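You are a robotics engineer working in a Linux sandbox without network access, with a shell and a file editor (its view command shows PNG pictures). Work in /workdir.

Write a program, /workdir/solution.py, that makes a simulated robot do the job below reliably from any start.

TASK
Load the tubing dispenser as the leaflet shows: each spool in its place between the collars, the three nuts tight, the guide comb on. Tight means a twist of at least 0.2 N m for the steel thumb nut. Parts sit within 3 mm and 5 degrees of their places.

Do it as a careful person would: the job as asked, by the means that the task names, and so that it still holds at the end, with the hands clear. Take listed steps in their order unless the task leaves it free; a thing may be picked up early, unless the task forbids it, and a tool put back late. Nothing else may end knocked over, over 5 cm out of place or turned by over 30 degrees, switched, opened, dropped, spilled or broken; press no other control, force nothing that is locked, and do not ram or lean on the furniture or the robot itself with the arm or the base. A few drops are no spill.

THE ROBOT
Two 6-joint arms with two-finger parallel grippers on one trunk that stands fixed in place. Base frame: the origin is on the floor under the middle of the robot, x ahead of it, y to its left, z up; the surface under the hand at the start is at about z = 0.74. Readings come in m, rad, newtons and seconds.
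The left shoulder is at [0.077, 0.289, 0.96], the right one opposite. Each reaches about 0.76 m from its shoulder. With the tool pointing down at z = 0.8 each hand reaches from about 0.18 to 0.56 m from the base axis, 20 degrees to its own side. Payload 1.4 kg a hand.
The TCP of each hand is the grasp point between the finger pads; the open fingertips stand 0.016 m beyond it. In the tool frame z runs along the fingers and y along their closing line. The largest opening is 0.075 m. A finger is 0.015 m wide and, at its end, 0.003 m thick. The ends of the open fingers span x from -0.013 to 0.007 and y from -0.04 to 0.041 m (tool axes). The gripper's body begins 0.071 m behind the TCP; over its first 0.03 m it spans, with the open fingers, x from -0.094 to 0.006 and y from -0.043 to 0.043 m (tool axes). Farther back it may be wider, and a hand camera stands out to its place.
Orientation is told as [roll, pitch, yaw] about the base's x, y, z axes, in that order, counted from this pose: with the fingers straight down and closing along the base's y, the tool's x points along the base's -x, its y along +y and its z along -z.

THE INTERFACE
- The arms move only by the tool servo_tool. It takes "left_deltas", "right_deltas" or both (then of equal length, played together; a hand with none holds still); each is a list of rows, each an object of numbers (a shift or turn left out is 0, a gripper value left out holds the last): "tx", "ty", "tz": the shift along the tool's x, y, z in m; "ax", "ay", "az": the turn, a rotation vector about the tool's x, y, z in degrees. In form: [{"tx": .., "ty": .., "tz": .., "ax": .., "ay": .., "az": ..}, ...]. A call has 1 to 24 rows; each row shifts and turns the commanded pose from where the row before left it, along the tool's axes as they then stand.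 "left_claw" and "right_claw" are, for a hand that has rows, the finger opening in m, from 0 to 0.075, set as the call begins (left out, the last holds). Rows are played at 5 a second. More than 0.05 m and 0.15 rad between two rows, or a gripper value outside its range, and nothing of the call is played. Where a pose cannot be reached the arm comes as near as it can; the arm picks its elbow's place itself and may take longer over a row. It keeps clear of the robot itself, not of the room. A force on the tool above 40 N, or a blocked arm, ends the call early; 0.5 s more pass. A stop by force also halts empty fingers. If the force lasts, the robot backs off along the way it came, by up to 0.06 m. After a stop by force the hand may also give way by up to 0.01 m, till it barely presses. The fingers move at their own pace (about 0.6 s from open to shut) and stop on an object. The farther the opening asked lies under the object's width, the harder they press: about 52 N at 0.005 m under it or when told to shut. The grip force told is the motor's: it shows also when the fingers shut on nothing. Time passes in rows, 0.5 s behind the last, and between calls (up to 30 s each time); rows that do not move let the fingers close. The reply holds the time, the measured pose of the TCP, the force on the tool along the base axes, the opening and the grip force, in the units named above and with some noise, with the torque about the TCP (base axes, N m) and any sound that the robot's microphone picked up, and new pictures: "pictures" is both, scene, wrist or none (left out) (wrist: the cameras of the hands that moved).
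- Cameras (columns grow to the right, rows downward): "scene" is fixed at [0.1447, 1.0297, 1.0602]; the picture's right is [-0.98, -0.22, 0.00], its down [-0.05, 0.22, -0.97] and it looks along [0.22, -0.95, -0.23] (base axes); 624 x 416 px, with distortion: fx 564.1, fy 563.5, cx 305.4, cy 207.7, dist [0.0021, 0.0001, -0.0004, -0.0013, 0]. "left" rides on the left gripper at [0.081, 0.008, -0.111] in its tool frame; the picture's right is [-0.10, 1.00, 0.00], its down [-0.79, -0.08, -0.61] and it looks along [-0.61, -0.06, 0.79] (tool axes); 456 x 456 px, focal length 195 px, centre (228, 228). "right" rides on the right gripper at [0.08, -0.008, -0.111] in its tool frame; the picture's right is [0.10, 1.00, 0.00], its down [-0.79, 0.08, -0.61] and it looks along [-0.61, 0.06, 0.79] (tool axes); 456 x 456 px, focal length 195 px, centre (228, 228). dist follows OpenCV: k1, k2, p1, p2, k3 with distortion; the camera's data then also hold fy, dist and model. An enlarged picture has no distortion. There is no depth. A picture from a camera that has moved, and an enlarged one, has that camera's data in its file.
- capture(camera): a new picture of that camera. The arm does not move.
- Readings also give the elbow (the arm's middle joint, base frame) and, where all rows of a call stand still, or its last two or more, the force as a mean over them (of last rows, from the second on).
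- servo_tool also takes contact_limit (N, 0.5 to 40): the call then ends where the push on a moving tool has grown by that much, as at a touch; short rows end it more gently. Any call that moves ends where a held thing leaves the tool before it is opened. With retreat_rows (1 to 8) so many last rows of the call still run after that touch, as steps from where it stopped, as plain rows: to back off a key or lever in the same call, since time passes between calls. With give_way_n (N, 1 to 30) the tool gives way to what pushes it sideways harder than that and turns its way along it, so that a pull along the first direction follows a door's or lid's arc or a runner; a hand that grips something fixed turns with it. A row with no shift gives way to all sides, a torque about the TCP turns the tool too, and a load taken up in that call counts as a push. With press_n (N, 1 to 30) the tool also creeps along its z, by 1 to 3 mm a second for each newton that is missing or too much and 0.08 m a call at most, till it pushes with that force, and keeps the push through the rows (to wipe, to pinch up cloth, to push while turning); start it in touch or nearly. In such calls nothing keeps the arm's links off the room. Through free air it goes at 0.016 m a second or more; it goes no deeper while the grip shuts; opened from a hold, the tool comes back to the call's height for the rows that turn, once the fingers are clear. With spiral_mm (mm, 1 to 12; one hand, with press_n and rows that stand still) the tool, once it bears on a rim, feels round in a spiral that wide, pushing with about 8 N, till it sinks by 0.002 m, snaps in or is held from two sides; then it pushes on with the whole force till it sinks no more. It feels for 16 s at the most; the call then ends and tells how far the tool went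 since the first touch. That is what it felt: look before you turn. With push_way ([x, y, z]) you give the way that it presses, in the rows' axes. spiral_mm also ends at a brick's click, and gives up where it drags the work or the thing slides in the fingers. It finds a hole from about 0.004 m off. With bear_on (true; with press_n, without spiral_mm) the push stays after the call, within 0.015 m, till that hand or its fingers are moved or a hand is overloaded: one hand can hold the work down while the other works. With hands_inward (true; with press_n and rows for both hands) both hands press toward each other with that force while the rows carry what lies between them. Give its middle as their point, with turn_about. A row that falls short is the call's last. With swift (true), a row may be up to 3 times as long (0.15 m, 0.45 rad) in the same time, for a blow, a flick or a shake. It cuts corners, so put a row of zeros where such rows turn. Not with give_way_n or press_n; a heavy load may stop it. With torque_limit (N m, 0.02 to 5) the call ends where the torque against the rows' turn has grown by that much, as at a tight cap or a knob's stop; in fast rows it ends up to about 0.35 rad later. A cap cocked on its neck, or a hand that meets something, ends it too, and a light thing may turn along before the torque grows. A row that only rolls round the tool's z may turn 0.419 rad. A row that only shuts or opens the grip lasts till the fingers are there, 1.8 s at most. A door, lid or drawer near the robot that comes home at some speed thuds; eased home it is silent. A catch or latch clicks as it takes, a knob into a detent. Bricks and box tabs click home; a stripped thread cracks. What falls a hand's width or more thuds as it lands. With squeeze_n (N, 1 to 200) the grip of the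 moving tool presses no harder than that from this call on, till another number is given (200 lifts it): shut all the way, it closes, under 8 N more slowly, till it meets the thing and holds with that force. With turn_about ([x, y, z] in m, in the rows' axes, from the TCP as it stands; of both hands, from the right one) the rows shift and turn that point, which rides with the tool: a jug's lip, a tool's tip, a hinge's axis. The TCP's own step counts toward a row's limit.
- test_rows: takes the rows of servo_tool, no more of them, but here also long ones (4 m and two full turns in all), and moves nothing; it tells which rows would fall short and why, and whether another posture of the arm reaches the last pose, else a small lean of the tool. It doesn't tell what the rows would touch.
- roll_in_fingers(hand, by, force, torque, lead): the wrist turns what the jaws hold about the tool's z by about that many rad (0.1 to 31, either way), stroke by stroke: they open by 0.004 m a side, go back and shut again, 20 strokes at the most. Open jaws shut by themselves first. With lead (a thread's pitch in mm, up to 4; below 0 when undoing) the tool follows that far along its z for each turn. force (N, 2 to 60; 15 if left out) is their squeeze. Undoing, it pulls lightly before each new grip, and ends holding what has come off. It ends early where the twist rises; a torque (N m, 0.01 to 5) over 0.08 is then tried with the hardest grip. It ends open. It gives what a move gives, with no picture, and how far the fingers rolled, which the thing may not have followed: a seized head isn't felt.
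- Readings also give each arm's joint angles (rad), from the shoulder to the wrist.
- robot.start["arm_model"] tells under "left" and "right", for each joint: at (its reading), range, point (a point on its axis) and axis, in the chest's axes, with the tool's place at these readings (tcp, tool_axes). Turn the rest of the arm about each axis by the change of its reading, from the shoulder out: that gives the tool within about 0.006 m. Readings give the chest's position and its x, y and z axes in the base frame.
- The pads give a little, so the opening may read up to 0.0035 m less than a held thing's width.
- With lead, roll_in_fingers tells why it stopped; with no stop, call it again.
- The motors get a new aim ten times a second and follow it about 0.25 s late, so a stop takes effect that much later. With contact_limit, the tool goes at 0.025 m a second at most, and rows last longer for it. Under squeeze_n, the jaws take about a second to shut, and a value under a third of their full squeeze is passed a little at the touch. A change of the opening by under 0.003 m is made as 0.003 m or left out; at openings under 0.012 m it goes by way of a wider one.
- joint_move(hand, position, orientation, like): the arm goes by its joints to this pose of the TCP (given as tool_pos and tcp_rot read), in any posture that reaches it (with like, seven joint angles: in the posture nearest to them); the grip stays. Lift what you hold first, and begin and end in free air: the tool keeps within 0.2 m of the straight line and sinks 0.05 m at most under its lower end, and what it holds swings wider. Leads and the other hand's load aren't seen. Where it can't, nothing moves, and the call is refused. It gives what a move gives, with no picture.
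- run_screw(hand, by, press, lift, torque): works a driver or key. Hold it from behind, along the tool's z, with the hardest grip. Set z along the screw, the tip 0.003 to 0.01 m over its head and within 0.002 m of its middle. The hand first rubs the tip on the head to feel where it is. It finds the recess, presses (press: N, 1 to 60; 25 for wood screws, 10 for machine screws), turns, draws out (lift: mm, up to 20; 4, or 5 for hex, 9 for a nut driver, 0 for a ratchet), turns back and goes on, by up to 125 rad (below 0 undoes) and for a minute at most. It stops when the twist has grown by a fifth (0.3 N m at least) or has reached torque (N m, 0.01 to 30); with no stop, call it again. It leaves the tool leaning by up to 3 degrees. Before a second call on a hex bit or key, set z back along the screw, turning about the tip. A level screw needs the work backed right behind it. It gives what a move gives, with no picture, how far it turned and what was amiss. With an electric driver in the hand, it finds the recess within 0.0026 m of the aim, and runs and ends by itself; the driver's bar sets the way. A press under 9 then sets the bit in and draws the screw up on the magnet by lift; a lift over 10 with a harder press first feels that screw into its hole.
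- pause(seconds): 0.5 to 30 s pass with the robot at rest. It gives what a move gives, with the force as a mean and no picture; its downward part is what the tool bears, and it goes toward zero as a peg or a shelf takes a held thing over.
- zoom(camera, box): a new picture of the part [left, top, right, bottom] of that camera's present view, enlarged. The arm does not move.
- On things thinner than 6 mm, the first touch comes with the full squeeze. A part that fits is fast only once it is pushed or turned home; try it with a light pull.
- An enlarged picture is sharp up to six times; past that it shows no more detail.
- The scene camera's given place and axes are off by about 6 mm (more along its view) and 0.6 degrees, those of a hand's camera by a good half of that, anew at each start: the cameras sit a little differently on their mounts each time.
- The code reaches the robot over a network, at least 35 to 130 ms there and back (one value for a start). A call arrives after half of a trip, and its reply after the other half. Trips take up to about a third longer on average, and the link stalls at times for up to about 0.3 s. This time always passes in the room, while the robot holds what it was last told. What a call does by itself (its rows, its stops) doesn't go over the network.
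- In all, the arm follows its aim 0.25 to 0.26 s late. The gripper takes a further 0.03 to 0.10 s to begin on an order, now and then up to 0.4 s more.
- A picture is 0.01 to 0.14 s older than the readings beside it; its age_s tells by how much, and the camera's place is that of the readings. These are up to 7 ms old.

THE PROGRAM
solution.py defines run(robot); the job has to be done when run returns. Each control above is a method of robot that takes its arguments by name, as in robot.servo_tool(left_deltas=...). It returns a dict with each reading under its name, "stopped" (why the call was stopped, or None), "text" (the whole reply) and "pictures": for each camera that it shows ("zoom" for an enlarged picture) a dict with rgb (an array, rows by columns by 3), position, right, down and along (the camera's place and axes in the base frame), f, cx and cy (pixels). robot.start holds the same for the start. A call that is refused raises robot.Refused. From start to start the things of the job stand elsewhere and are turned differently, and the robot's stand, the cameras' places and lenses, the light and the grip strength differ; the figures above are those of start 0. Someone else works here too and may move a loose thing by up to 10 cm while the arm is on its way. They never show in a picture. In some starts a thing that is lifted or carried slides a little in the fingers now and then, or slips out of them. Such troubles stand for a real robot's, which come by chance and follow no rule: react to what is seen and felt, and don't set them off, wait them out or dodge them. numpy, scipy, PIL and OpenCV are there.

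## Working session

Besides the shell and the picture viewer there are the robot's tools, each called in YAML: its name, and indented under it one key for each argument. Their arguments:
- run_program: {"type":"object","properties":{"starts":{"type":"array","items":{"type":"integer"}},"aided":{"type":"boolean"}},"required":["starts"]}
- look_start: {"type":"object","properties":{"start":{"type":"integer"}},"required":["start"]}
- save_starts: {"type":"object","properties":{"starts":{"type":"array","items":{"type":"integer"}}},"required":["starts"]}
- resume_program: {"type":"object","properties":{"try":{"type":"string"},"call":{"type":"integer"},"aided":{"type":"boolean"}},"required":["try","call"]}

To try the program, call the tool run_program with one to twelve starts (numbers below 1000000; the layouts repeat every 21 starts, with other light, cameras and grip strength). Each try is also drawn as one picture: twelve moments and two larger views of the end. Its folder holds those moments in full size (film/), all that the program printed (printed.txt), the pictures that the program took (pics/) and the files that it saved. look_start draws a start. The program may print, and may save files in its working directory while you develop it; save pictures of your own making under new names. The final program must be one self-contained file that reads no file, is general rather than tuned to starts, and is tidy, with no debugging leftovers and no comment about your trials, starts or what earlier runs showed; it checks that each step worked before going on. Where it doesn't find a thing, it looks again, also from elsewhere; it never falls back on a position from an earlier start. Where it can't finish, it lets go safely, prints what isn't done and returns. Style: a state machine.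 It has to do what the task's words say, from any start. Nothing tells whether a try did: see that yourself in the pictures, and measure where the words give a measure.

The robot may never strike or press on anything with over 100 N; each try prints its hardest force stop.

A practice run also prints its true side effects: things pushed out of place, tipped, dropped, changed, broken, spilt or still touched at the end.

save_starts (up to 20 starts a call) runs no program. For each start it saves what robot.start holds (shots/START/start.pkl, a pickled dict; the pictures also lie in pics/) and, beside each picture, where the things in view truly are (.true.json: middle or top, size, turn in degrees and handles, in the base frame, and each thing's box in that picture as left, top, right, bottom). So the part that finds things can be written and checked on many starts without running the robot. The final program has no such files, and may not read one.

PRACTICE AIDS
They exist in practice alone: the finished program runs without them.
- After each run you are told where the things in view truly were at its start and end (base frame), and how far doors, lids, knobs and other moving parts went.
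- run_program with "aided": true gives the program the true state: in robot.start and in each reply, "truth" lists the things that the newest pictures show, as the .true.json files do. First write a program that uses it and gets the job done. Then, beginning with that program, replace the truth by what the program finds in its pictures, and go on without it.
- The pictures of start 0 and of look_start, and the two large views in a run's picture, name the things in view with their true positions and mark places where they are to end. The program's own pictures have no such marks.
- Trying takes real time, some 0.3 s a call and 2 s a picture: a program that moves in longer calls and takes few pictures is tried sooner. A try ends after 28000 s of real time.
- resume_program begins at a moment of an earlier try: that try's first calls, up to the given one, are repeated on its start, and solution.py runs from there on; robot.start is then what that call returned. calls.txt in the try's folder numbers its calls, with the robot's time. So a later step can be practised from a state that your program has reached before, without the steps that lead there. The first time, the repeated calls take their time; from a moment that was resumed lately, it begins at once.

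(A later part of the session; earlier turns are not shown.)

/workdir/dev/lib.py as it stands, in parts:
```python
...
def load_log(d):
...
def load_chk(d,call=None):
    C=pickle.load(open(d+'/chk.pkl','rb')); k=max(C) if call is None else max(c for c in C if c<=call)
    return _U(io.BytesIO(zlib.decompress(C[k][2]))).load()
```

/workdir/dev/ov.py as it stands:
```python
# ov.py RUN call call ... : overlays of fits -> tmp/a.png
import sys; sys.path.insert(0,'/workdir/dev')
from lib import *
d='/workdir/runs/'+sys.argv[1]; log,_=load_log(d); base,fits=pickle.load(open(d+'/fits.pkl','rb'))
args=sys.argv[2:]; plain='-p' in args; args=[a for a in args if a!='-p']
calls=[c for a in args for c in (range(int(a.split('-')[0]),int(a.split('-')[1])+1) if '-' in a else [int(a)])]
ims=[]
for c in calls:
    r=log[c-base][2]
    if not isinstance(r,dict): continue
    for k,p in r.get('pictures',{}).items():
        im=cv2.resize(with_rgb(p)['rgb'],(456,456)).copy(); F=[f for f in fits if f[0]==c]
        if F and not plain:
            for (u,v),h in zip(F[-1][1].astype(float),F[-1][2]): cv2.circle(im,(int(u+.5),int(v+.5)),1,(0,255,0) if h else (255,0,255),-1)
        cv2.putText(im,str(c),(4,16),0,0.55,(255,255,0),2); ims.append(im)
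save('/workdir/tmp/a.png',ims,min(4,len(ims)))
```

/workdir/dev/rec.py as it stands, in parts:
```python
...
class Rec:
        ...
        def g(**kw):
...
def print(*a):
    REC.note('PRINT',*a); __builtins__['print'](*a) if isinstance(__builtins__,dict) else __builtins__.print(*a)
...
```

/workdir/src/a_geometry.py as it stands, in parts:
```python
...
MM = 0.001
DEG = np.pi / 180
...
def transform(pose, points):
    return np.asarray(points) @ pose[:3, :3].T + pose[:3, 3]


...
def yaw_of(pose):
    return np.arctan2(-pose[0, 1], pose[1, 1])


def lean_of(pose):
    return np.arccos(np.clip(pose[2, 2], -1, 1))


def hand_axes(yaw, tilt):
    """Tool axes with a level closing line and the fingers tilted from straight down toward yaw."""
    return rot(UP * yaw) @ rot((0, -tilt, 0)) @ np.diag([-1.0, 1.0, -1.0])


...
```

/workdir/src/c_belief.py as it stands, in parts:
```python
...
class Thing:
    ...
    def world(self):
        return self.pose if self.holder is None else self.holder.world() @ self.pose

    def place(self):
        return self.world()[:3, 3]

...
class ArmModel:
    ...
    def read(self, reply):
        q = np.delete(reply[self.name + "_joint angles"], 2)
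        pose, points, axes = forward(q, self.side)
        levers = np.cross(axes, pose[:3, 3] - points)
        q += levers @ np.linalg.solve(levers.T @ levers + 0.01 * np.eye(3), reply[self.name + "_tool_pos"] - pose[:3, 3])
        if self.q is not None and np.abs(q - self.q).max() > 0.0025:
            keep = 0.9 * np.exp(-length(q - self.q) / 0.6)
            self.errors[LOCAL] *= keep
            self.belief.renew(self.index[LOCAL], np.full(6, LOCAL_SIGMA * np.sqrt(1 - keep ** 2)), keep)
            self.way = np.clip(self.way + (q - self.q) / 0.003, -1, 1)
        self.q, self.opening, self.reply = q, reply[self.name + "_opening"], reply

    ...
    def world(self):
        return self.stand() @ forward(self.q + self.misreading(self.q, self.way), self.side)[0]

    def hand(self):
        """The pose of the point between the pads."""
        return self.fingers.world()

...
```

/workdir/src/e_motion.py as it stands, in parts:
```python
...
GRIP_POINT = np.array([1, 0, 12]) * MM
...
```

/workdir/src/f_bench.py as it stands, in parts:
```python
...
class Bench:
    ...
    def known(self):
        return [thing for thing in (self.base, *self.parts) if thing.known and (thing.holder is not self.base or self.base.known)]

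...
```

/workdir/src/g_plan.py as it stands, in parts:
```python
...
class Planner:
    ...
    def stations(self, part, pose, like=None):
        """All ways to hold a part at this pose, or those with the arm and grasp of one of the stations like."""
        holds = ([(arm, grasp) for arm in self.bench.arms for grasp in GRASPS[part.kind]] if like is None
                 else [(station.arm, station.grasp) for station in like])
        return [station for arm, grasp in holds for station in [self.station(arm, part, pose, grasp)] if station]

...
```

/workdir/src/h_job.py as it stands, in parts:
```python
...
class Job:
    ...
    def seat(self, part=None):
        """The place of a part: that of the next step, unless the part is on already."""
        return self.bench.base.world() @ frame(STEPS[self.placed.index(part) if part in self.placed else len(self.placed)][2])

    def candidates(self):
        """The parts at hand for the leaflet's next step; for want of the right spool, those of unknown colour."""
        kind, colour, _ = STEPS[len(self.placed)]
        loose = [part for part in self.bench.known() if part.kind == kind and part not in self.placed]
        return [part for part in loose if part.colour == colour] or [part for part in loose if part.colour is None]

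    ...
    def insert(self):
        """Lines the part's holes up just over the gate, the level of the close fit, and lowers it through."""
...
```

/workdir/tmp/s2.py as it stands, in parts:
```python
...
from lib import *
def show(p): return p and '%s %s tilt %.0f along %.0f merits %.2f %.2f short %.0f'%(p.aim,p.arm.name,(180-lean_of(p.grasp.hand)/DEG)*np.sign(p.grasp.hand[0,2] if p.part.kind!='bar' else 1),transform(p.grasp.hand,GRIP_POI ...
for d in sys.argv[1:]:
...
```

```bash
cd /workdir; for s in 0 15; do echo "--- $s"; sed -n '/approach 19/,$p' runs/031_start$s/notes.txt | grep -v "fit base\|   way\|fit brass\|fit spool" | head -60; done 2>&1 | cut -c1-140; grep -n -B12 -A6 "STOPPED" runs/031_start4/notes.txt | cut -c1-150;  grep -B5 -A12 "STOPPED" runs/031_start16/notes.txt | cut -c1-150
```

```text
--- 0
[604] == approach 19 comb right tilt 5 merit 0.34 aside [48. -6.] lean 0 0.00
[608]    fit comb 0.00/0 | 
[608] PRINT Step 20: the comb is not where it was.
[608] == recover 19
[610] == search 19
[612]    fit comb 0.64/185 | 
[612] == choose 19
[618]    fit  | 
[627]    fit  | 
[629] == approach 19 comb left tilt 5 merit 0.21 aside [30. 24.] lean 0 0.00
[632]    fit comb 0.00/0 | 
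[632] PRINT Step 20: the comb is not where it was.
[632] == recover 19
[634] == search 19
[636]    fit comb 0.00/0 | 
[636]    fit comb 0.00/0 | 
[638]    fit comb 0.63/257 | 
[638] == choose 19
[645]    fit  | 
[654]    fit  | 
[656] == approach 19 comb left tilt 5 merit 0.08 aside [28. 24.] lean 0 0.00
[659]    fit comb 0.00/0 | 
[659] PRINT Step 20: the comb is not where it was.
[659] == recover 19
[661] == search 19
[663]    fit comb 0.00/0 | 
[663]    fit comb 0.00/0 | 
[665]    fit comb 0.61/271 | 
[665] == choose 19
[672]    fit  | 
[681]    fit  | 
[683] == approach 19 comb right tilt 20 merit 0.07 aside [50. -6.] lean 0 0.00
[687]    fit comb 0.91/58 | 
[689]    fit comb 0.00/0 | 
[689] PRINT Step 20: the comb is not under the fingers.
[689] == recover 19
[691] == search 19
[693]    fit comb 0.57/188 | 
[693] == choose 19
[699]    fit  | 
[708]    fit  | 
[710] == approach 19 comb right tilt 5 merit 0.06 aside [48. -6.] lean 0 0.00
[714]    fit comb 0.00/0 | 
[714] PRINT Step 20: the comb is not where it was.
[714] == recover 19
[716] == search 19
[718]    fit comb 0.54/216 | 
[718] == choose 19
[724]    fit  | 
[733]    fit  | 
[735] == approach 19 comb right tilt 20 merit -0.05 aside [28. -6.] lean 0 0.00
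[739]    fit comb 0.77/127 | 
[741]    fit comb 0.00/0 | 
[741] PRINT Step 20: the comb is not under the fingers.
[741] == give_up 19
[744] PRINT Not done. Not in place: comb. Nuts not tight: 0.
--- 15
[644] == approach 19 comb right tilt 5 merit 0.41 aside [28. -4.] lean 0 0.00
[648]    fit comb 0.00/0 | 
[648] PRINT Step 20: the comb is not where it was.
[648] == recover 19
[650] == search 19
[652]    fit comb 0.69/314 | 
[652] == choose 19
[658]    fit  | 
[667]    fit  | 
[669] == approach 19 comb left tilt 5 merit 0.41 aside [28. -8.] lean 0 0.00
[672]    fit comb 0.00/0 | 
[672] PRINT Step 20: the comb is not where it was.
[672] == recover 19
[674] == search 19
[676]    fit comb 0.66/146 | 
[676] == choose 19
[683]    fit  | 
[692]    fit  | 
[694] == approach 19 comb right tilt 20 merit 0.29 aside [28. -6.] lean 0 0.00
[698]    fit comb 0.90/51 | 
[700]    fit comb 0.00/0 | 
[700] PRINT Step 20: the comb is not under the fingers.
[700] == recover 19
[702] == search 19
[704]    fit comb 0.66/314 | 
[704] == choose 19
[710]    fit  | 
[719]    fit  | 
[721] == approach 19 comb right tilt 5 merit 0.12 aside [28. -4.] lean 0 0.00
[725]    fit comb 0.00/0 | 
[725] PRINT Step 20: the comb is not where it was.
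[725] == recover 19
[727] == search 19
[733]    fit comb 0.51/223 | 
[733] == choose 19
[735]    fit comb 0.68/314 | 
[739]    fit  | 
[748]    fit  | 
[750] == approach 19 comb left tilt 20 merit 0.15 aside [28. -4.] lean 0 0.00
[753]    fit comb 0.96/30 | 
[755]    fit comb 0.00/0 | 
[755] PRINT Step 20: the comb is not under the fingers.
[755] == recover 19
[756] == search 19
[758]    fit comb 0.68/146 | 
[758] == choose 19
[765]    fit  | 
[774]    fit  | 
[776] == approach 19 comb left tilt 5 merit 0.10 aside [32. -6.] lean 0 0.00
[779]    fit comb 0.00/0 | 
[779] PRINT Step 20: the comb is not where it was.
[779] == give_up 19
[782] PRINT Not done. Not in place: comb. Nuts not tight: 0.
583-[564]    stroke 0.02 [ 0.4  1.1 -0.3]
584-[565] == tighten 19
585-[566]    at [-0.7 -0.6 -1.5]
586-[575]    twists [0.01, 0.04, 0.07, 0.08, 0.03, 0.04, 0.08, 0.0]
587-[576] == leave_nut 19
588-[577] == gauge_nut 19
589-[578]    fit base 0.89/170 brass collar 0.00/0 brass collar 0.00/0 brass collar 0.00/0 spool 0.76/206 spool 0.63/195 spool 0.70/148 spacer 0.00/0 
590-[579]    fit nut 0.92/61 | 
591-[579]    gauge -0.28
592-[579] == run_down 19
593-[581]    land [0.1 0. ] high [0.1]
594-[582]    stroke 0.14 [-0.3  0.7 -2.3]
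595:[584] STOPPED stopped in row 23 (right hand): the held thing left the tool; the commanded pose is now the measured one
596-[584] PRINT Step 20: the right arm was stopped in row 23 (right hand): the held thing left the tool; the commanded pose is now the measured one.
597-[584] == recover 19
598-[586] == search 19
599-[586] == choose 19
600-[586] == reach_nut 19
601-[586]    way (0, 1) 0.02
[650]    fit base 0.72/74 brass collar 0.00/0 brass collar 0.00/0 brass collar 0.00/0 spool 0.71/193 spool 0.74/208 spool 0.56/161 spacer 0.50/4 space
[651]    fit nut 0.88/63 | spool 0.38/94
[651]    gauge 6.64
[651] == run_down 19
[653]    land [ 1.1 -0.2] high [0.1]
[654] STOPPED stopped in row 9 (right hand): the held thing left the tool; the commanded pose is now the measured one
[654] PRINT Step 20: the right arm was stopped in row 9 (right hand): the held thing left the tool; the commanded pose is now the measured one.
[654] == recover 19
[656] == search 19
[656] == choose 19
[656] == reach_nut 19
[657]    way (0, 1) 0.02
[658] == gauge_nut 19
[659]    fit base 0.71/75 brass collar 0.00/0 brass collar 0.00/0 brass collar 0.00/0 spool 0.71/193 spool 0.74/207 spool 0.61/161 spacer 0.33/3 space
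[660]    fit nut 0.90/63 | spool 0.39/91
[660]    gauge 6.55
[660] == run_down 19
[662]    land [-0.3 -1.1] high [2.]
```

```bash
cd /workdir; sed -n '/approach 0/,$p' runs/031_start10/notes.txt | cut -c1-150 | head -50; python3 dev/ov.py 031_start10 40-75; cat > tmp/d7.py <<'E'
import sys; sys.path.insert(0,'/workdir/dev')
from lib import *
job=load_chk('/workdir/runs/031_start7'); P=job.planner; b=job.bench
for p in b.known(): print(p.kind,p.colour,p.place(),p.holder is not None)
c=job.candidates(); print(c, len(P.stations(c[0],job.seat())), len(P.stations(c[0],c[0].world())))
for d,k in (('031_start4',584),('031_start16',654),('031_start15',None)):
    log,_=load_log('/workdir/runs/'+d)
    for i,(n,kw,r) in enumerate(log):
        if isinstance(r,dict) and r.get('stopped'):
            for j in (i-2,i-1,i,i+1):
                n,kw,r=log[j]; s='left' if 'left_deltas' in kw else 'right'
                print(d,j,n,len(kw.get(s+'_deltas',[])),{k:v for k,v in kw.items() if 'deltas' not in k},r.get(s+'_opening'),r.get(s+'_grip_force'),r.get(s+'_moment'),r.get('clock'),r.get('stopped'))
E
python3 tmp/d7.py | cut -c1-200
```

```text
[17] == approach 0 brass collar right tilt 30 merit 0.95 seat  lean 0 0.00
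[18]    way (0, 1) 0.02
[20]    fit brass collar 0.83/133 | 
[22]    fit brass collar 0.82/133 | 
[23]    land [-0.1  1.3] high [-1.7]
[23] == pick 0
[26]    fit brass collar 0.94/101 | 
[26]    slid 1 [0.3 0.9]
[26] == carry 0
[26]    way (0, 20, 1) 0.02
[27] STOPPED stopped in row 6 (right hand): the held thing left the tool; the commanded pose is now the measured one
[27] PRINT Step 1: the right arm was stopped in row 6 (right hand): the held thing left the tool; the commanded pose is now the measured one.
[27] == recover 0
[28] == search 0
[28]    way (0, 1) 0.02
[30]    fit base 0.90/392 | 
[30]    way (0, 1) 0.02
[32]    fit base 0.93/221 | 
[32]    way (0, 1) 0.02
[34]    fit base 0.71/425 | 
[34]    fit brass collar 0.28/129 | 
[34]    way (0, 17, 1) 0.02
[36]    fit base 0.87/444 | 
[36]    fit brass collar 0.35/129 | 
[36]    way (0, 1) 0.02
[38]    fit base 0.75/255 | 
[38]    fit brass collar 0.50/132 | 
[38] == choose 0
[38] == approach 0 brass collar right tilt 45 merit 0.92 seat  lean 0 0.00
[39]    way (0, 1) 0.02
[41]    fit brass collar 0.28/135 | 
[41] PRINT Step 1: the brass collar is not where it was.
[41] == recover 0
[42] == search 0
[42]    way (0, 3, 1) 0.02
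[44]    fit base 0.78/545 | 
[44]    fit brass collar 0.34/127 | 
[44]    way (0, 1) 0.02
[46]    fit base 0.96/268 | 
[46]    fit brass collar 0.79/130 | 
[46]    way (0, 1) 0.02
[48]    fit base 0.78/378 | 
[48]    way (0, 1) 0.02
[50]    fit base 0.86/441 | 
[50]    fit brass collar 0.34/129 | 
[50]    way (0, 1) 0.02
[52]    fit base 0.70/245 | 
[52]    fit brass collar 0.86/120 | 
[52]    fit brass collar 0.49/132 | 
[52] == choose 0
base None [ 0.39 -0.05  0.74] False
brass collar None [0.39 0.04 0.75] True
brass collar None [ 0.39 -0.14  0.75] True
brass collar None [ 0.39 -0.05  0.75] True
spool red [ 0.39 -0.05  0.76] True
spool yellow [0.46 0.21 0.74] False
spool orange [0.38 0.21 0.74] False
spacer None [0.39 0.04 0.8 ] True
spacer None [ 0.39 -0.05  0.8 ] True
spacer None [0.83 0.3  0.74] False
spool blue [ 0.38 -0.14  0.76] True
spool black [0.39 0.04 0.76] True
spool green [0.29 0.3  0.74] False
white collar None [ 0.49 -0.28  0.74] False
white collar None [ 0.49 -0.34  0.74] False
white collar None [ 0.49 -0.4   0.74] False
bar None [ 0.27 -0.07  0.74] False
nut None [ 0.55 -0.34  0.74] False
nut None [ 0.55 -0.28  0.74] False
nut None [ 0.55 -0.4   0.74] False
comb None [0.2  0.01 0.74] False
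[<lib.Thing object at 0x7f4c11bbf2f0>] 19 0
031_start4 582 servo_tool 23 {'squeeze_n': 20, 'right_claw': 0.0} 0.025 17.2 [0.07, 0.01, 0.14] 1263.1 None
031_start4 583 servo_tool 20 {'right_claw': 0.037000000000000005} 0.037 0.0 [-0.03, -0.06, -0.04] 1267.9 None
031_start4 584 servo_tool 23 {'squeeze_n': 20, 'right_claw': 0.0} 0.0 43.1 [-0.02, 0.02, -0.01] 1275.5 stopped in row 23 (right hand): the held thing left the tool; the commanded pose is now the measu
031_start4 585 servo_tool 1 {'squeeze_n': 200, 'right_claw': 0.045} 0.0454 0.0 [-0.03, -0.01, -0.03] 1276.7 None
031_start16 652 servo_tool 9 {} 0.0454 0.0 [0.01, -0.01, -0.05] 1276.5 None
031_start16 653 servo_tool 5 {} 0.0454 0.0 [-0.04, -0.05, 0.03] 1278.1 None
031_start16 654 servo_tool 23 {'squeeze_n': 20, 'right_claw': 0.0} 0.0 38.2 [-0.01, -0.01, 0.02] 1282.4 stopped in row 9 (right hand): the held thing left the tool; the commanded pose is now the measu
031_start16 655 servo_tool 1 {'squeeze_n': 200, 'right_claw': 0.045} 0.0454 0.1 [0.02, 0.0, -0.03] 1283.4 None
031_start15 523 servo_tool 23 {'squeeze_n': 20, 'left_claw': 0.0} 0.0248 17.7 [-0.01, -0.08, 0.09] 1080.3 None
031_start15 524 servo_tool 20 {'left_claw': 0.037000000000000005} 0.0367 0.1 [-0.01, -0.01, 0.0] 1085.1 None
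031_start15 525 servo_tool 23 {'squeeze_n': 20, 'left_claw': 0.0} 0.0 28.4 [-0.03, -0.07, 0.04] 1090.7 stopped in row 19 (left hand): the held thing left the tool; the commanded pose is now the measur
031_start15 526 servo_tool 1 {'squeeze_n': 200, 'left_claw': 0.045} 0.0444 0.1 [-0.04, -0.05, 0.04] 1091.9 None
031_start15 533 servo_tool 9 {} 0.0451 0.0 [-0.02, -0.03, -0.02] 1105.7 None
031_start15 534 servo_tool 5 {} 0.0451 0.1 [-0.01, -0.01, 0.03] 1107.3 None
031_start15 535 servo_tool 23 {'squeeze_n': 20, 'right_claw': 0.0} 0.0 36.8 [0.08, -0.06, -0.02] 1114.7 stopped in row 22 (right hand): the held thing left the tool; the commanded pose is now the meas
031_start15 536 servo_tool 1 {'squeeze_n': 200, 'right_claw': 0.045} 0.0455 0.0 [0.01, -0.01, 0.01] 1115.9 None
```

View /workdir/tmp/a.png

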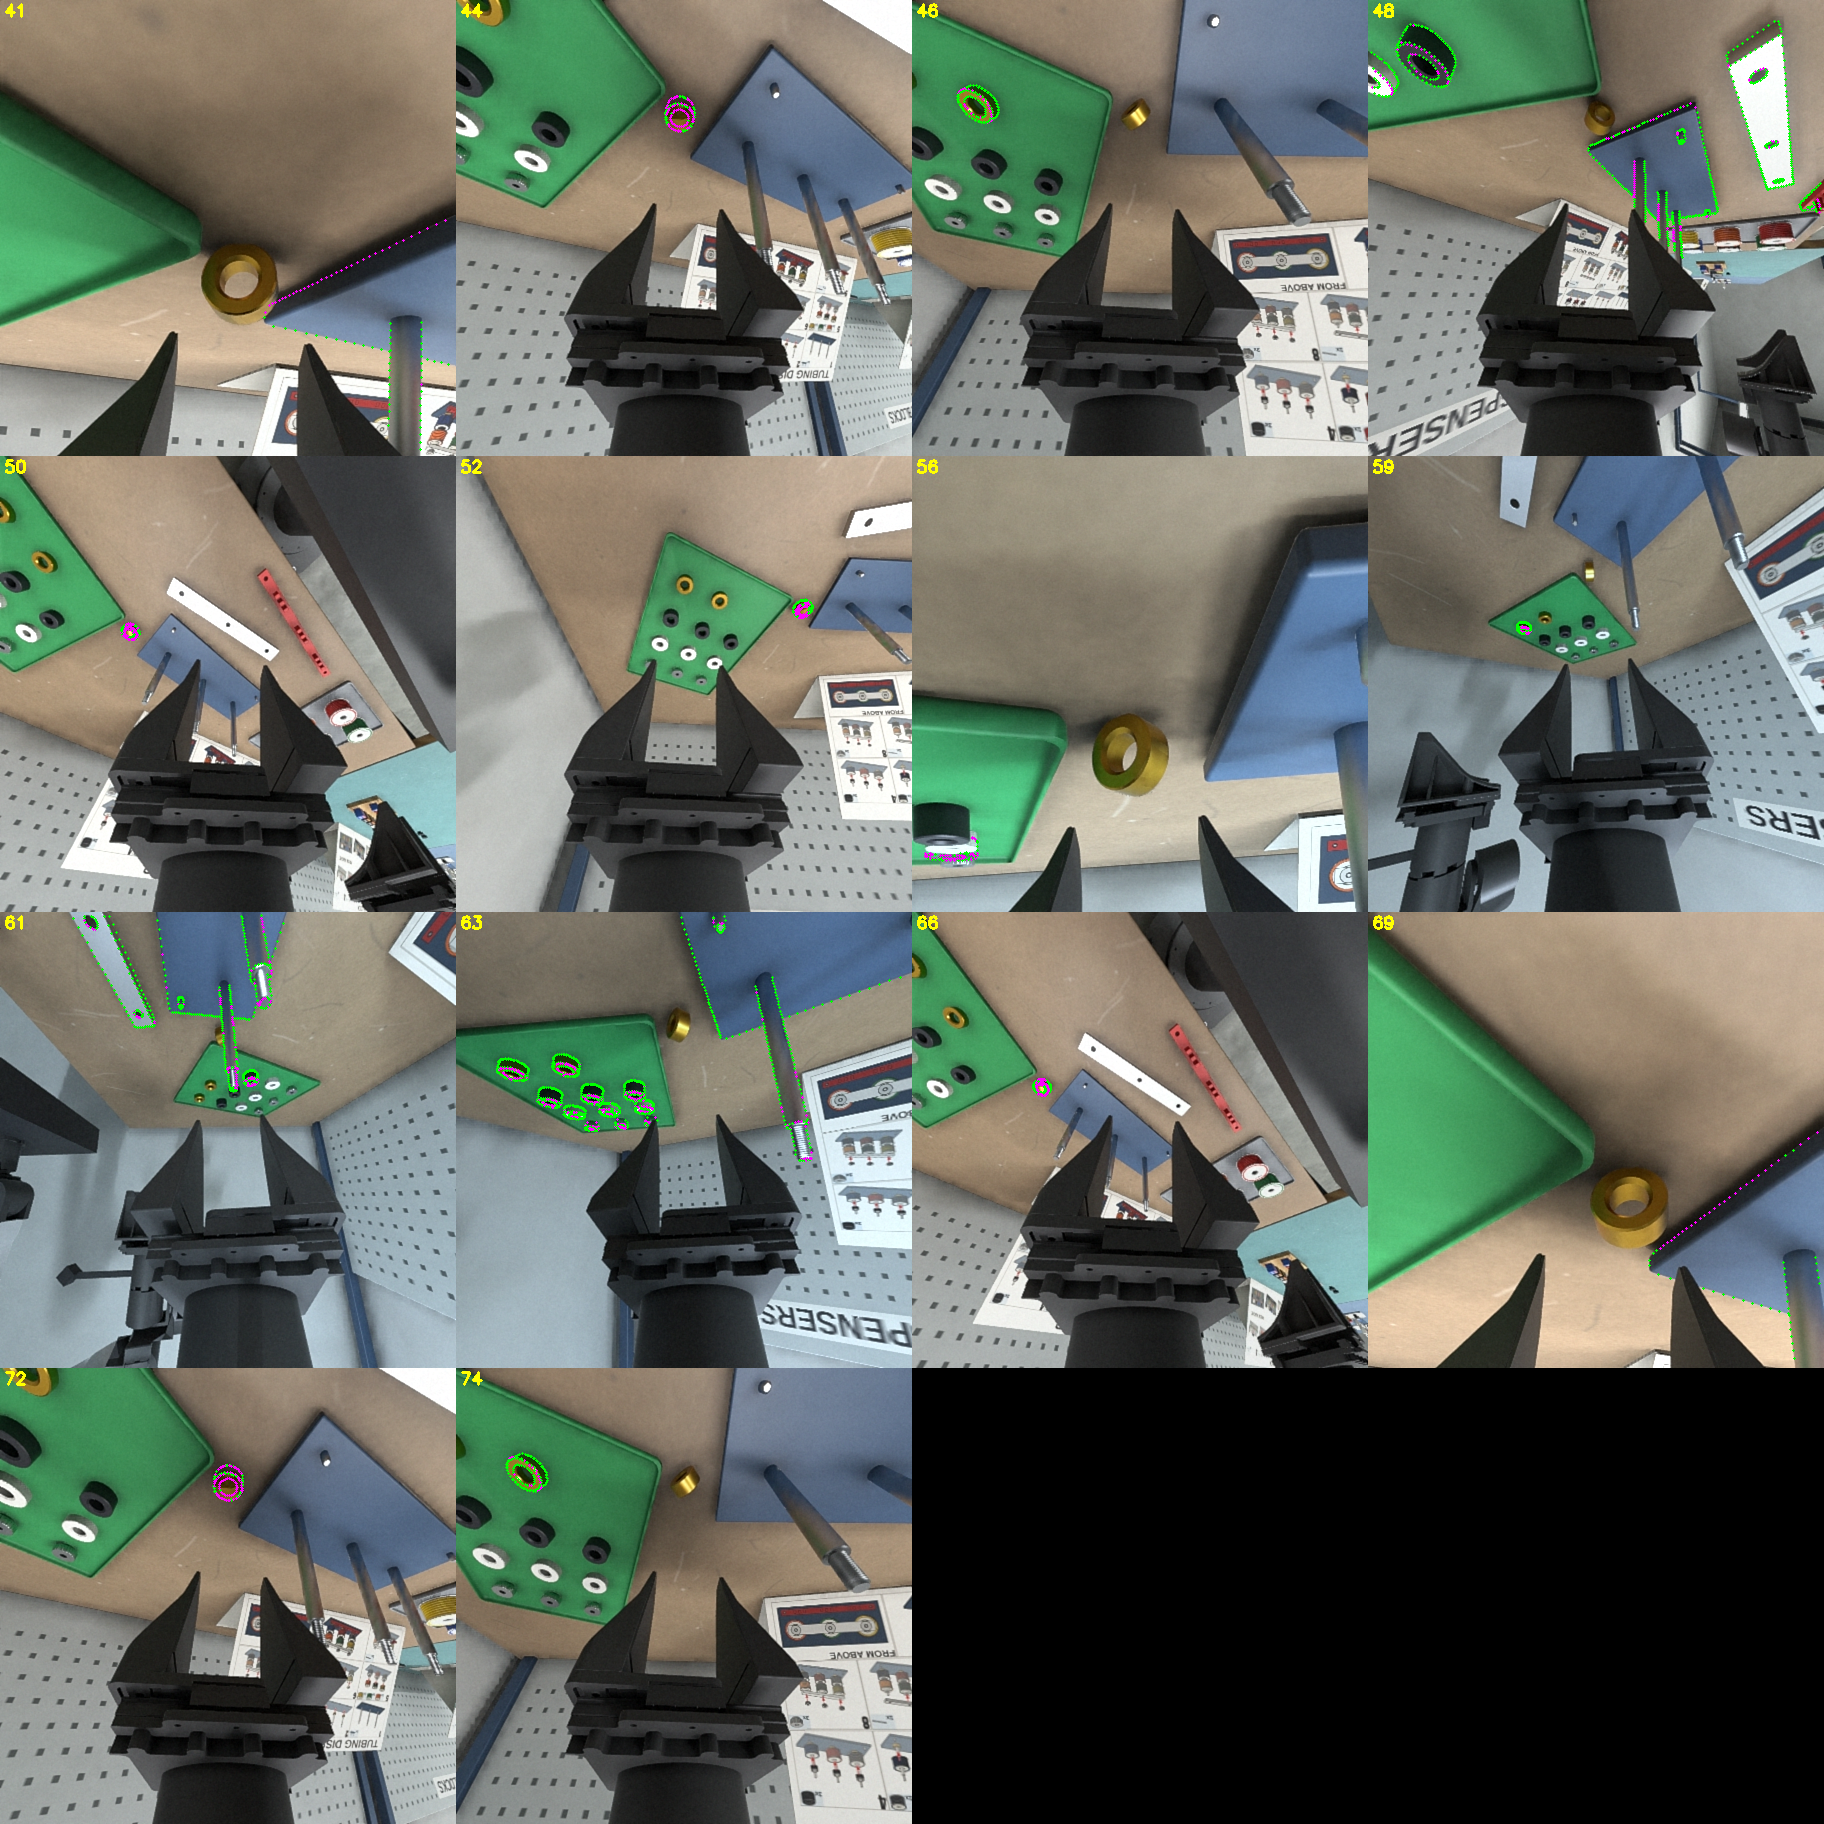

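```bash
cd /workdir; cat > tmp/d8.py <<'E'
import sys; sys.path.insert(0,'/workdir/dev')
from lib import *
for d in ('031_start4','031_start16','031_start15','031_start10'):
    log,_=load_log('/workdir/runs/'+d)
    for i,(n,kw,r) in enumerate(log):
        if isinstance(r,dict) and r.get('stopped'):
            job=load_chk('/workdir/runs/'+d,i); s='left' if 'left_deltas' in kw else 'right'; arm=[a for a in job.bench.arms if a.name==s][0]; part=job.plan.part
            for j in (i-3,i-2,i-1,i,i+1):
                n,kw,r=log[j]
                if s+'_joint angles' not in r: continue
                arm.read(r); g=transform(arm.hand(),GRIP_POINT)-part.place()
                print(d,j,r['clock'],'grip pt in hand axes',(g@hand_axes(yaw_of(arm.hand()),0))/MM,r[s+'_opening'],r[s+'_force'], 'tilt %.0f'%(180-lean_of(arm.hand())/DEG))
            print(log[i][2]['text'][:420].replace('\n',' | '))
E
python3 tmp/d8.py | cut -c1-420; sed -n '/== choose 8/,$p' runs/031_start7/notes.txt | head -5; grep -n "fit spacer" runs/031_start7/notes.txt | head -40 | cut -c1-70 | paste - - - 
```

```text
031_start4 581 1256.0 grip pt in hand axes [  0.03  -0.3  -10.74] 0.0445 [-0.4, -0.8, 1.2] tilt 25
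031_start4 582 1263.1 grip pt in hand axes [ 0.23 -0.61 -7.85] 0.025 [-1.9, -2.0, -1.9] tilt 25
031_start4 583 1267.9 grip pt in hand axes [-0.02  0.25 -9.99] 0.037 [-5.4, -2.1, -1.2] tilt 25
031_start4 584 1275.5 grip pt in hand axes [-19.66  -1.59 -16.1 ] 0.0 [-0.3, 0.0, 0.1] tilt 29
031_start4 585 1276.7 grip pt in hand axes [-18.9   -1.67 -16.25] 0.0454 [1.3, 0.1, 0.3] tilt 29
clock: 1275.5 | left_tool_pos: [0.2676, 0.3222, 0.9775] | left_tcp_rot: [-0.003, -0.016, 0.068] | left_force: [0.4, -0.1, -0.1] | left_moment: [-0.04, -0.01, 0.0] | left_opening: 0.0451 | left_grip_force: 0.1 | left_joint angles: [-0.103, -0.089, 0.0, 1.918, 1.297, 1.566, -0.035] | left_elbow: [0.0569, 0.3, 1.223] | right_tool_pos: [0.455, -0.0775, 0.905] | right_tcp_rot: [0.031, -0.492, -0.597] | right_force: [-0.3,
031_start16 652 1276.5 grip pt in hand axes [ -0.34  -1.13 -33.63] 0.0454 [-7.5, -0.2, -1.2] tilt 50
031_start16 653 1278.1 grip pt in hand axes [ -0.     0.99 -11.52] 0.0454 [-4.3, -0.4, -1.2] tilt 50
031_start16 654 1282.4 grip pt in hand axes [ -3.65  -3.51 -21.56] 0.0 [-0.2, -0.1, 0.2] tilt 52
031_start16 655 1283.4 grip pt in hand axes [ -4.21  -4.27 -22.51] 0.0454 [0.3, -0.8, -0.4] tilt 52
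clock: 1282.4 | left_tool_pos: [0.2904, 0.3083, 0.9774] | left_tcp_rot: [-0.002, -0.141, 0.001] | left_force: [-0.8, 0.5, -0.2] | left_moment: [0.01, 0.03, 0.02] | left_opening: 0.0454 | left_grip_force: 0.1 | left_joint angles: [-0.035, -0.12, 0.0, 1.934, 1.187, 1.564, -0.031] | left_elbow: [0.0482, 0.2997, 1.2219] | right_tool_pos: [0.5896, -0.0677, 0.9252] | right_tcp_rot: [-0.12, -0.937, 1.305] | right_force: [-0
031_start15 522 1074.2 grip pt in hand axes [ -0.12   0.87 -11.2 ] 0.0367 [-1.9, 1.9, -0.2] tilt 25
031_start15 523 1080.3 grip pt in hand axes [  0.88  -0.4  -11.02] 0.0248 [-3.6, -0.6, -0.3] tilt 25
031_start15 524 1085.1 grip pt in hand axes [ -0.93   0.19 -11.45] 0.0367 [-1.4, 1.9, 0.1] tilt 25
031_start15 525 1090.7 grip pt in hand axes [-16.13   2.13 -18.14] 0.0 [-2.7, -1.6, -0.1] tilt 29
031_start15 526 1091.9 grip pt in hand axes [-18.98   3.46 -19.52] 0.0444 [0.4, 1.2, 0.4] tilt 29
clock: 1090.7 | left_tool_pos: [0.3991, 0.1111, 0.9093] | left_tcp_rot: [-0.023, -0.524, -0.99] | left_force: [-2.7, -1.6, -0.1] | left_moment: [-0.03, -0.07, 0.04] | left_opening: 0.0 | left_grip_force: 28.4 | left_joint angles: [0.44, 0.222, 0.0, 1.894, 0.581, 1.286, -0.492] | left_elbow: [0.1308, 0.267, 1.2178] | right_tool_pos: [0.2881, -0.3048, 0.9769] | right_tcp_rot: [-0.001, -0.084, -0.002] | right_force: [0.
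031_start15 533 1105.7 grip pt in hand axes [  0.26  -0.33 -40.21] 0.0451 [-1.6, -1.1, -0.4] tilt 35
031_start15 534 1107.3 grip pt in hand axes [  0.02   1.15 -12.22] 0.0451 [2.1, 1.3, 1.1] tilt 35
031_start15 535 1114.7 grip pt in hand axes [-17.71   2.69 -20.16] 0.0 [0.0, 0.7, -0.1] tilt 38
031_start15 536 1115.9 grip pt in hand axes [-16.52   1.96 -19.6 ] 0.0455 [0.0, -0.1, 0.4] tilt 38
clock: 1114.7 | left_tool_pos: [0.2783, 0.3174, 0.9778] | left_tcp_rot: [-0.037, -0.091, 0.018] | left_force: [-0.1, 0.0, 0.6] | left_moment: [0.0, -0.01, -0.02] | left_opening: 0.0444 | left_grip_force: 0.0 | left_joint angles: [-0.098, -0.115, 0.0, 1.932, 1.237, 1.527, -0.079] | left_elbow: [0.05, 0.2991, 1.2222] | right_tool_pos: [0.402, 0.1262, 0.9146] | right_tcp_rot: [0.068, -0.68, -0.044] | right_force: [0.0, 
031_start10 24 40.0 grip pt in hand axes [-0.01 -0.04 -7.49] 0.0238 [0.3, 1.3, 1.4] tilt 30
031_start10 25 41.6 grip pt in hand axes [-0.05 -0.04 -7.49] 0.0238 [0.1, -0.5, -1.7] tilt 30
031_start10 27 44.0 grip pt in hand axes [-0.06 -0.07 -7.49] 0.0 [-0.1, -0.8, -2.0] tilt 30
031_start10 28 45.2 grip pt in hand axes [-0.06 -0.08 -7.49] 0.0456 [-0.2, -0.3, 0.1] tilt 30
clock: 44.0 | left_tool_pos: [0.2915, 0.3036, 0.9733] | left_tcp_rot: [0.005, -0.066, -0.061] | left_force: [1.3, 0.9, 0.3] | left_moment: [-0.03, -0.01, 0.03] | left_opening: 0.075 | left_grip_force: 0.1 | left_joint angles: [-0.003, -0.047, 0.0, 1.888, 1.234, 1.571, -0.065] | left_elbow: [0.0671, 0.3, 1.2239] | right_tool_pos: [0.475, -0.1104, 0.9006] | right_tcp_rot: [0.025, -0.567, 0.41] | right_force: [-0.1, -0.
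[169] == choose 8
[169]    way (0, 1) 0.02
[171]    fit base 0.79/401 | 
[171]    way (0, 1) 0.02
[173]    fit base 0.76/468 | spool 0.41/303 spool 0.33/205
11:[3]    fit spacer 0.74/136 | 	12:[3]    fit spacer 0.78/138 | 	49:[15]    fit spacer 0.68/143 | 
188:[132]    fit spacer 0.80/139 | nut 0.00/1	189:[134]    fit spacer 0.80/139 | 	192:[138]    fit spacer 0.89/110 | 
198:[141]    fit spacer 0.86/110 | 	206:[149]    fit spacer 0.74/105 | 	210:[152]    fit spacer 0.77/139 | 
211:[154]    fit spacer 0.81/139 | 	214:[158]    fit spacer 0.88/111 | 	220:[161]    fit spacer 0.88/111 | 
228:[169]    fit spacer 0.76/87 | 		
```

```bash
cd /workdir; show(){ echo "--- $1"; awk -v a=$2 -v b=$3 '{n=substr($1,2)+0} n>=a && n<=b' runs/031_start$1/notes.txt | grep -v "   way\|== \(carry\|insert\|release\|check\|choose\|pick\)" | sed 's/ brass collar 0.00\/0//g' | cut -c1-125; }; grep -n PRINT runs/031_start{1,2,5,8,16}/notes.txt | cut -c1-110; show 2 20 75 | head -42;  show 1 100 125 | head -24
```

```text
runs/031_start1/notes.txt:126:[87] PRINT Step 4: the spool is not in the hand as it was.
runs/031_start1/notes.txt:136:[92] PRINT Step 4: the spool is not in the hand as it was.
runs/031_start1/notes.txt:686:[665] PRINT The dispenser is loaded.
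runs/031_start2/notes.txt:88:[54] PRINT Step 1: the brass collar does not go on.
runs/031_start2/notes.txt:127:[87] PRINT Step 1: the brass collar does not go on.
runs/031_start2/notes.txt:297:[234] PRINT Step 8: the spacer is not where it was.
runs/031_start2/notes.txt:794:[760] PRINT The dispenser is loaded.
runs/031_start5/notes.txt:188:[144] PRINT Step 7: the right hand does not get to its goal.
runs/031_start5/notes.txt:678:[654] PRINT The dispenser is loaded.
runs/031_start8/notes.txt:396:[331] PRINT Step 16: the bar is not where it was drawn to.
runs/031_start8/notes.txt:685:[662] PRINT The dispenser is loaded.
runs/031_start16/notes.txt:345:[282] PRINT Step 14: the white collar is not where it was.
runs/031_start16/notes.txt:398:[330] PRINT Step 14: the white collar does not go on.
runs/031_start16/notes.txt:474:[400] PRINT Step 16: the base is not where it was.
runs/031_start16/notes.txt:687:[654] PRINT Step 20: the right arm was stopped in row 9 (right hand): the held 
runs/031_start16/notes.txt:773:[772] PRINT Step 20: the left hand does not get to its goal.
runs/031_start16/notes.txt:790:[792] PRINT Step 20: the left hand does not get to its goal.
runs/031_start16/notes.txt:821:[820] PRINT The dispenser is loaded.
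--- 2
[20]    fit brass collar 0.72/135 | bar 0.20/155 nut 0.38/55
[22]    fit brass collar 0.75/135 | bar 0.16/90 nut 0.00/1
[23]    land [0.9 0.1] high [0.2]
[26]    fit brass collar 0.79/107 | bar 0.39/83
[26]    slid 1 [0.8 0.1]
[28]    fit base 0.78/319 | 
[29]    fit brass collar 0.82/107 | 
[29]    slid 1 [0.1 0.2]
[30]    land [-0.8  1.2] high [0.5]
[32]    land [ 0.2 -1.1] high [1.4]
[33]    sunk -2.78 [-1.3 -0.9] [-1.0, -1.6, 5.6]
[35]    fit brass collar 0.84/107 | base 0.21/51 spool 0.36/158
[35]    slid 1 [0.1 0. ]
[36]    land [-0.5 -0.4] high [-0.7]
[37]    sunk -2.48 [-1.2 -0.6] [-0.5, -0.9, 3.6]
[39]    fit brass collar 0.87/107 | base 0.20/50 spool 0.35/156
[39]    slid 1 [0.2 0. ]
[40]    land [-0.1 -0.1] high [2.2]
[41]    sunk -2.56 [-1.8 -0.9] [-1.0, -1.6, 5.4]
[43]    fit brass collar 0.85/107 | base 0.17/51 spool 0.32/161
[43]    slid 1 [0.2 0. ]
[44]    land [0.1 0.7] high [0.4]
[45]    sunk -3.23 [-1.6 -0.2] [-0.3, -2.2, 3.4]
[47]    fit brass collar 0.85/107 | base 0.23/50 spool 0.30/166
[47]    slid 1 [0.1 0.1]
[48]    land [-0.6  1. ] high [0.3]
[49]    sunk -3.15 [-2.2  0.2] [0.3, -1.2, 3.3]
[51]    fit brass collar 0.83/107 | base 0.22/50 spool 0.34/158
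[51]    slid 1 [0.2 0. ]
[52]    land [-0.4 -1. ] high [1.5]
[53]    sunk -2.58 [-1.4 -0.8] [0.9, -1.1, 4.3]
[54] PRINT Step 1: the brass collar does not go on.
[54] == recover 0
[55] == search 0
[57]    fit base 0.80/299 | 
[58]    fit brass collar 0.81/107 | 
[58]    slid 1 [0.3 0.7]
[59]    land [0.2 0.4] high [1.1]
[60]    sunk -2.88 [-2.3  0.2] [-0.9, -1.9, 5.3]
[62]    fit brass collar 0.81/107 | base 0.16/56 spool 0.33/194
[62]    slid 1 [0.2 0.8]
--- 1
[101]    fit spool 0.90/293 | 
[103]    fit spool 0.89/295 | 
[104]    land [-0.1 -0.1] high [0.]
[107]    fit spool 0.90/265 | 
[107]    slid 1 [0.2 0.1]
[109]    fit base 0.86/561 brass collar 0.80/98 brass collar 0.87/99 brass collar 0.87/100 | space 0.27/142 nut 0.29/61
[110]    fit spool 0.88/265 | 
[110]    slid 1 [0. 0.]
[111]    land [-0.5  0.5] high [2.]
[112]    sunk -11.09 [-0.1 -0. ] [-0.1, 0.1, 1.6]
[113]    low 39.00 40.06 [1.0, 0.6, 1.8]
[116]    fit spool 0.93/268 | 
[116] == approach 4 spool left tilt 25 merit 1.02 seat  lean 0 0.00
[119]    fit spool 0.88/294 | 
[121]    fit spool 0.91/294 | 
[122]    land [0.5 0.1] high [0.1]
[125]    fit spool 0.88/270 | 
[125]    slid 1 [0.3 0. ]
```

```bash
cd /workdir; ls; wc -l src/*.py dev/*.py; cat dev/build.sh; cat dev/ed.py; cat dev/x.py
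```

```text
__pycache__
dev
pics
runs
shots
solution.py
src
start0
tmp
   173 src/a_geometry.py
   187 src/b_shapes.py
   148 src/c_belief.py
   198 src/d_vision.py
   150 src/d_vision2.py
   161 src/e_motion.py
   174 src/f_bench.py
   201 src/g_plan.py
   410 src/h_job.py
    40 dev/ba0.py
    30 dev/base0.py
    68 dev/base1.py
    50 dev/dims.py
    19 dev/disc.py
     8 dev/ed.py
    39 dev/err0.py
    50 dev/err1.py
    53 dev/fing.py
   138 dev/fit0.py
    18 dev/jl.py
    40 dev/kin.py
    41 dev/lay.py
    36 dev/lib.py
    13 dev/meas.py
    11 dev/mont.py
    16 dev/ov.py
     1 dev/r.py
    21 dev/reach.py
    75 dev/rec.py
     6 dev/res.py
    25 dev/t1.py
    41 dev/t2.py
    26 dev/t3.py
    18 dev/t4.py
    15 dev/util.py
     1 dev/x.py
    27 dev/x_close.py
    21 dev/x_dither.py
    18 dev/x_probe.py
     9 dev/x_survey.py
    13 dev/zv.py
  2789 total
#!/bin/bash
# build.sh [extra files appended after src]
cd /workdir; cat src/*.py "$@" > solution.py; python3 -m py_compile solution.py && wc -l solution.py
def sub(p,*pairs):
    p='/workdir/src/'+p; s=open(p).read()
    for a,b in zip(pairs[::2],pairs[1::2]):
        if isinstance(a,tuple):
            i=s.index(a[0]); j=s.index(a[1],i) if a[1] else len(s); s=s[:i]+b+s[j:]
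        else:
            assert s.count(a)==1,(a,s.count(a)); s=s.replace(a,b)
    open(p,'w').write(s)
MOST_TROUBLES=5
```

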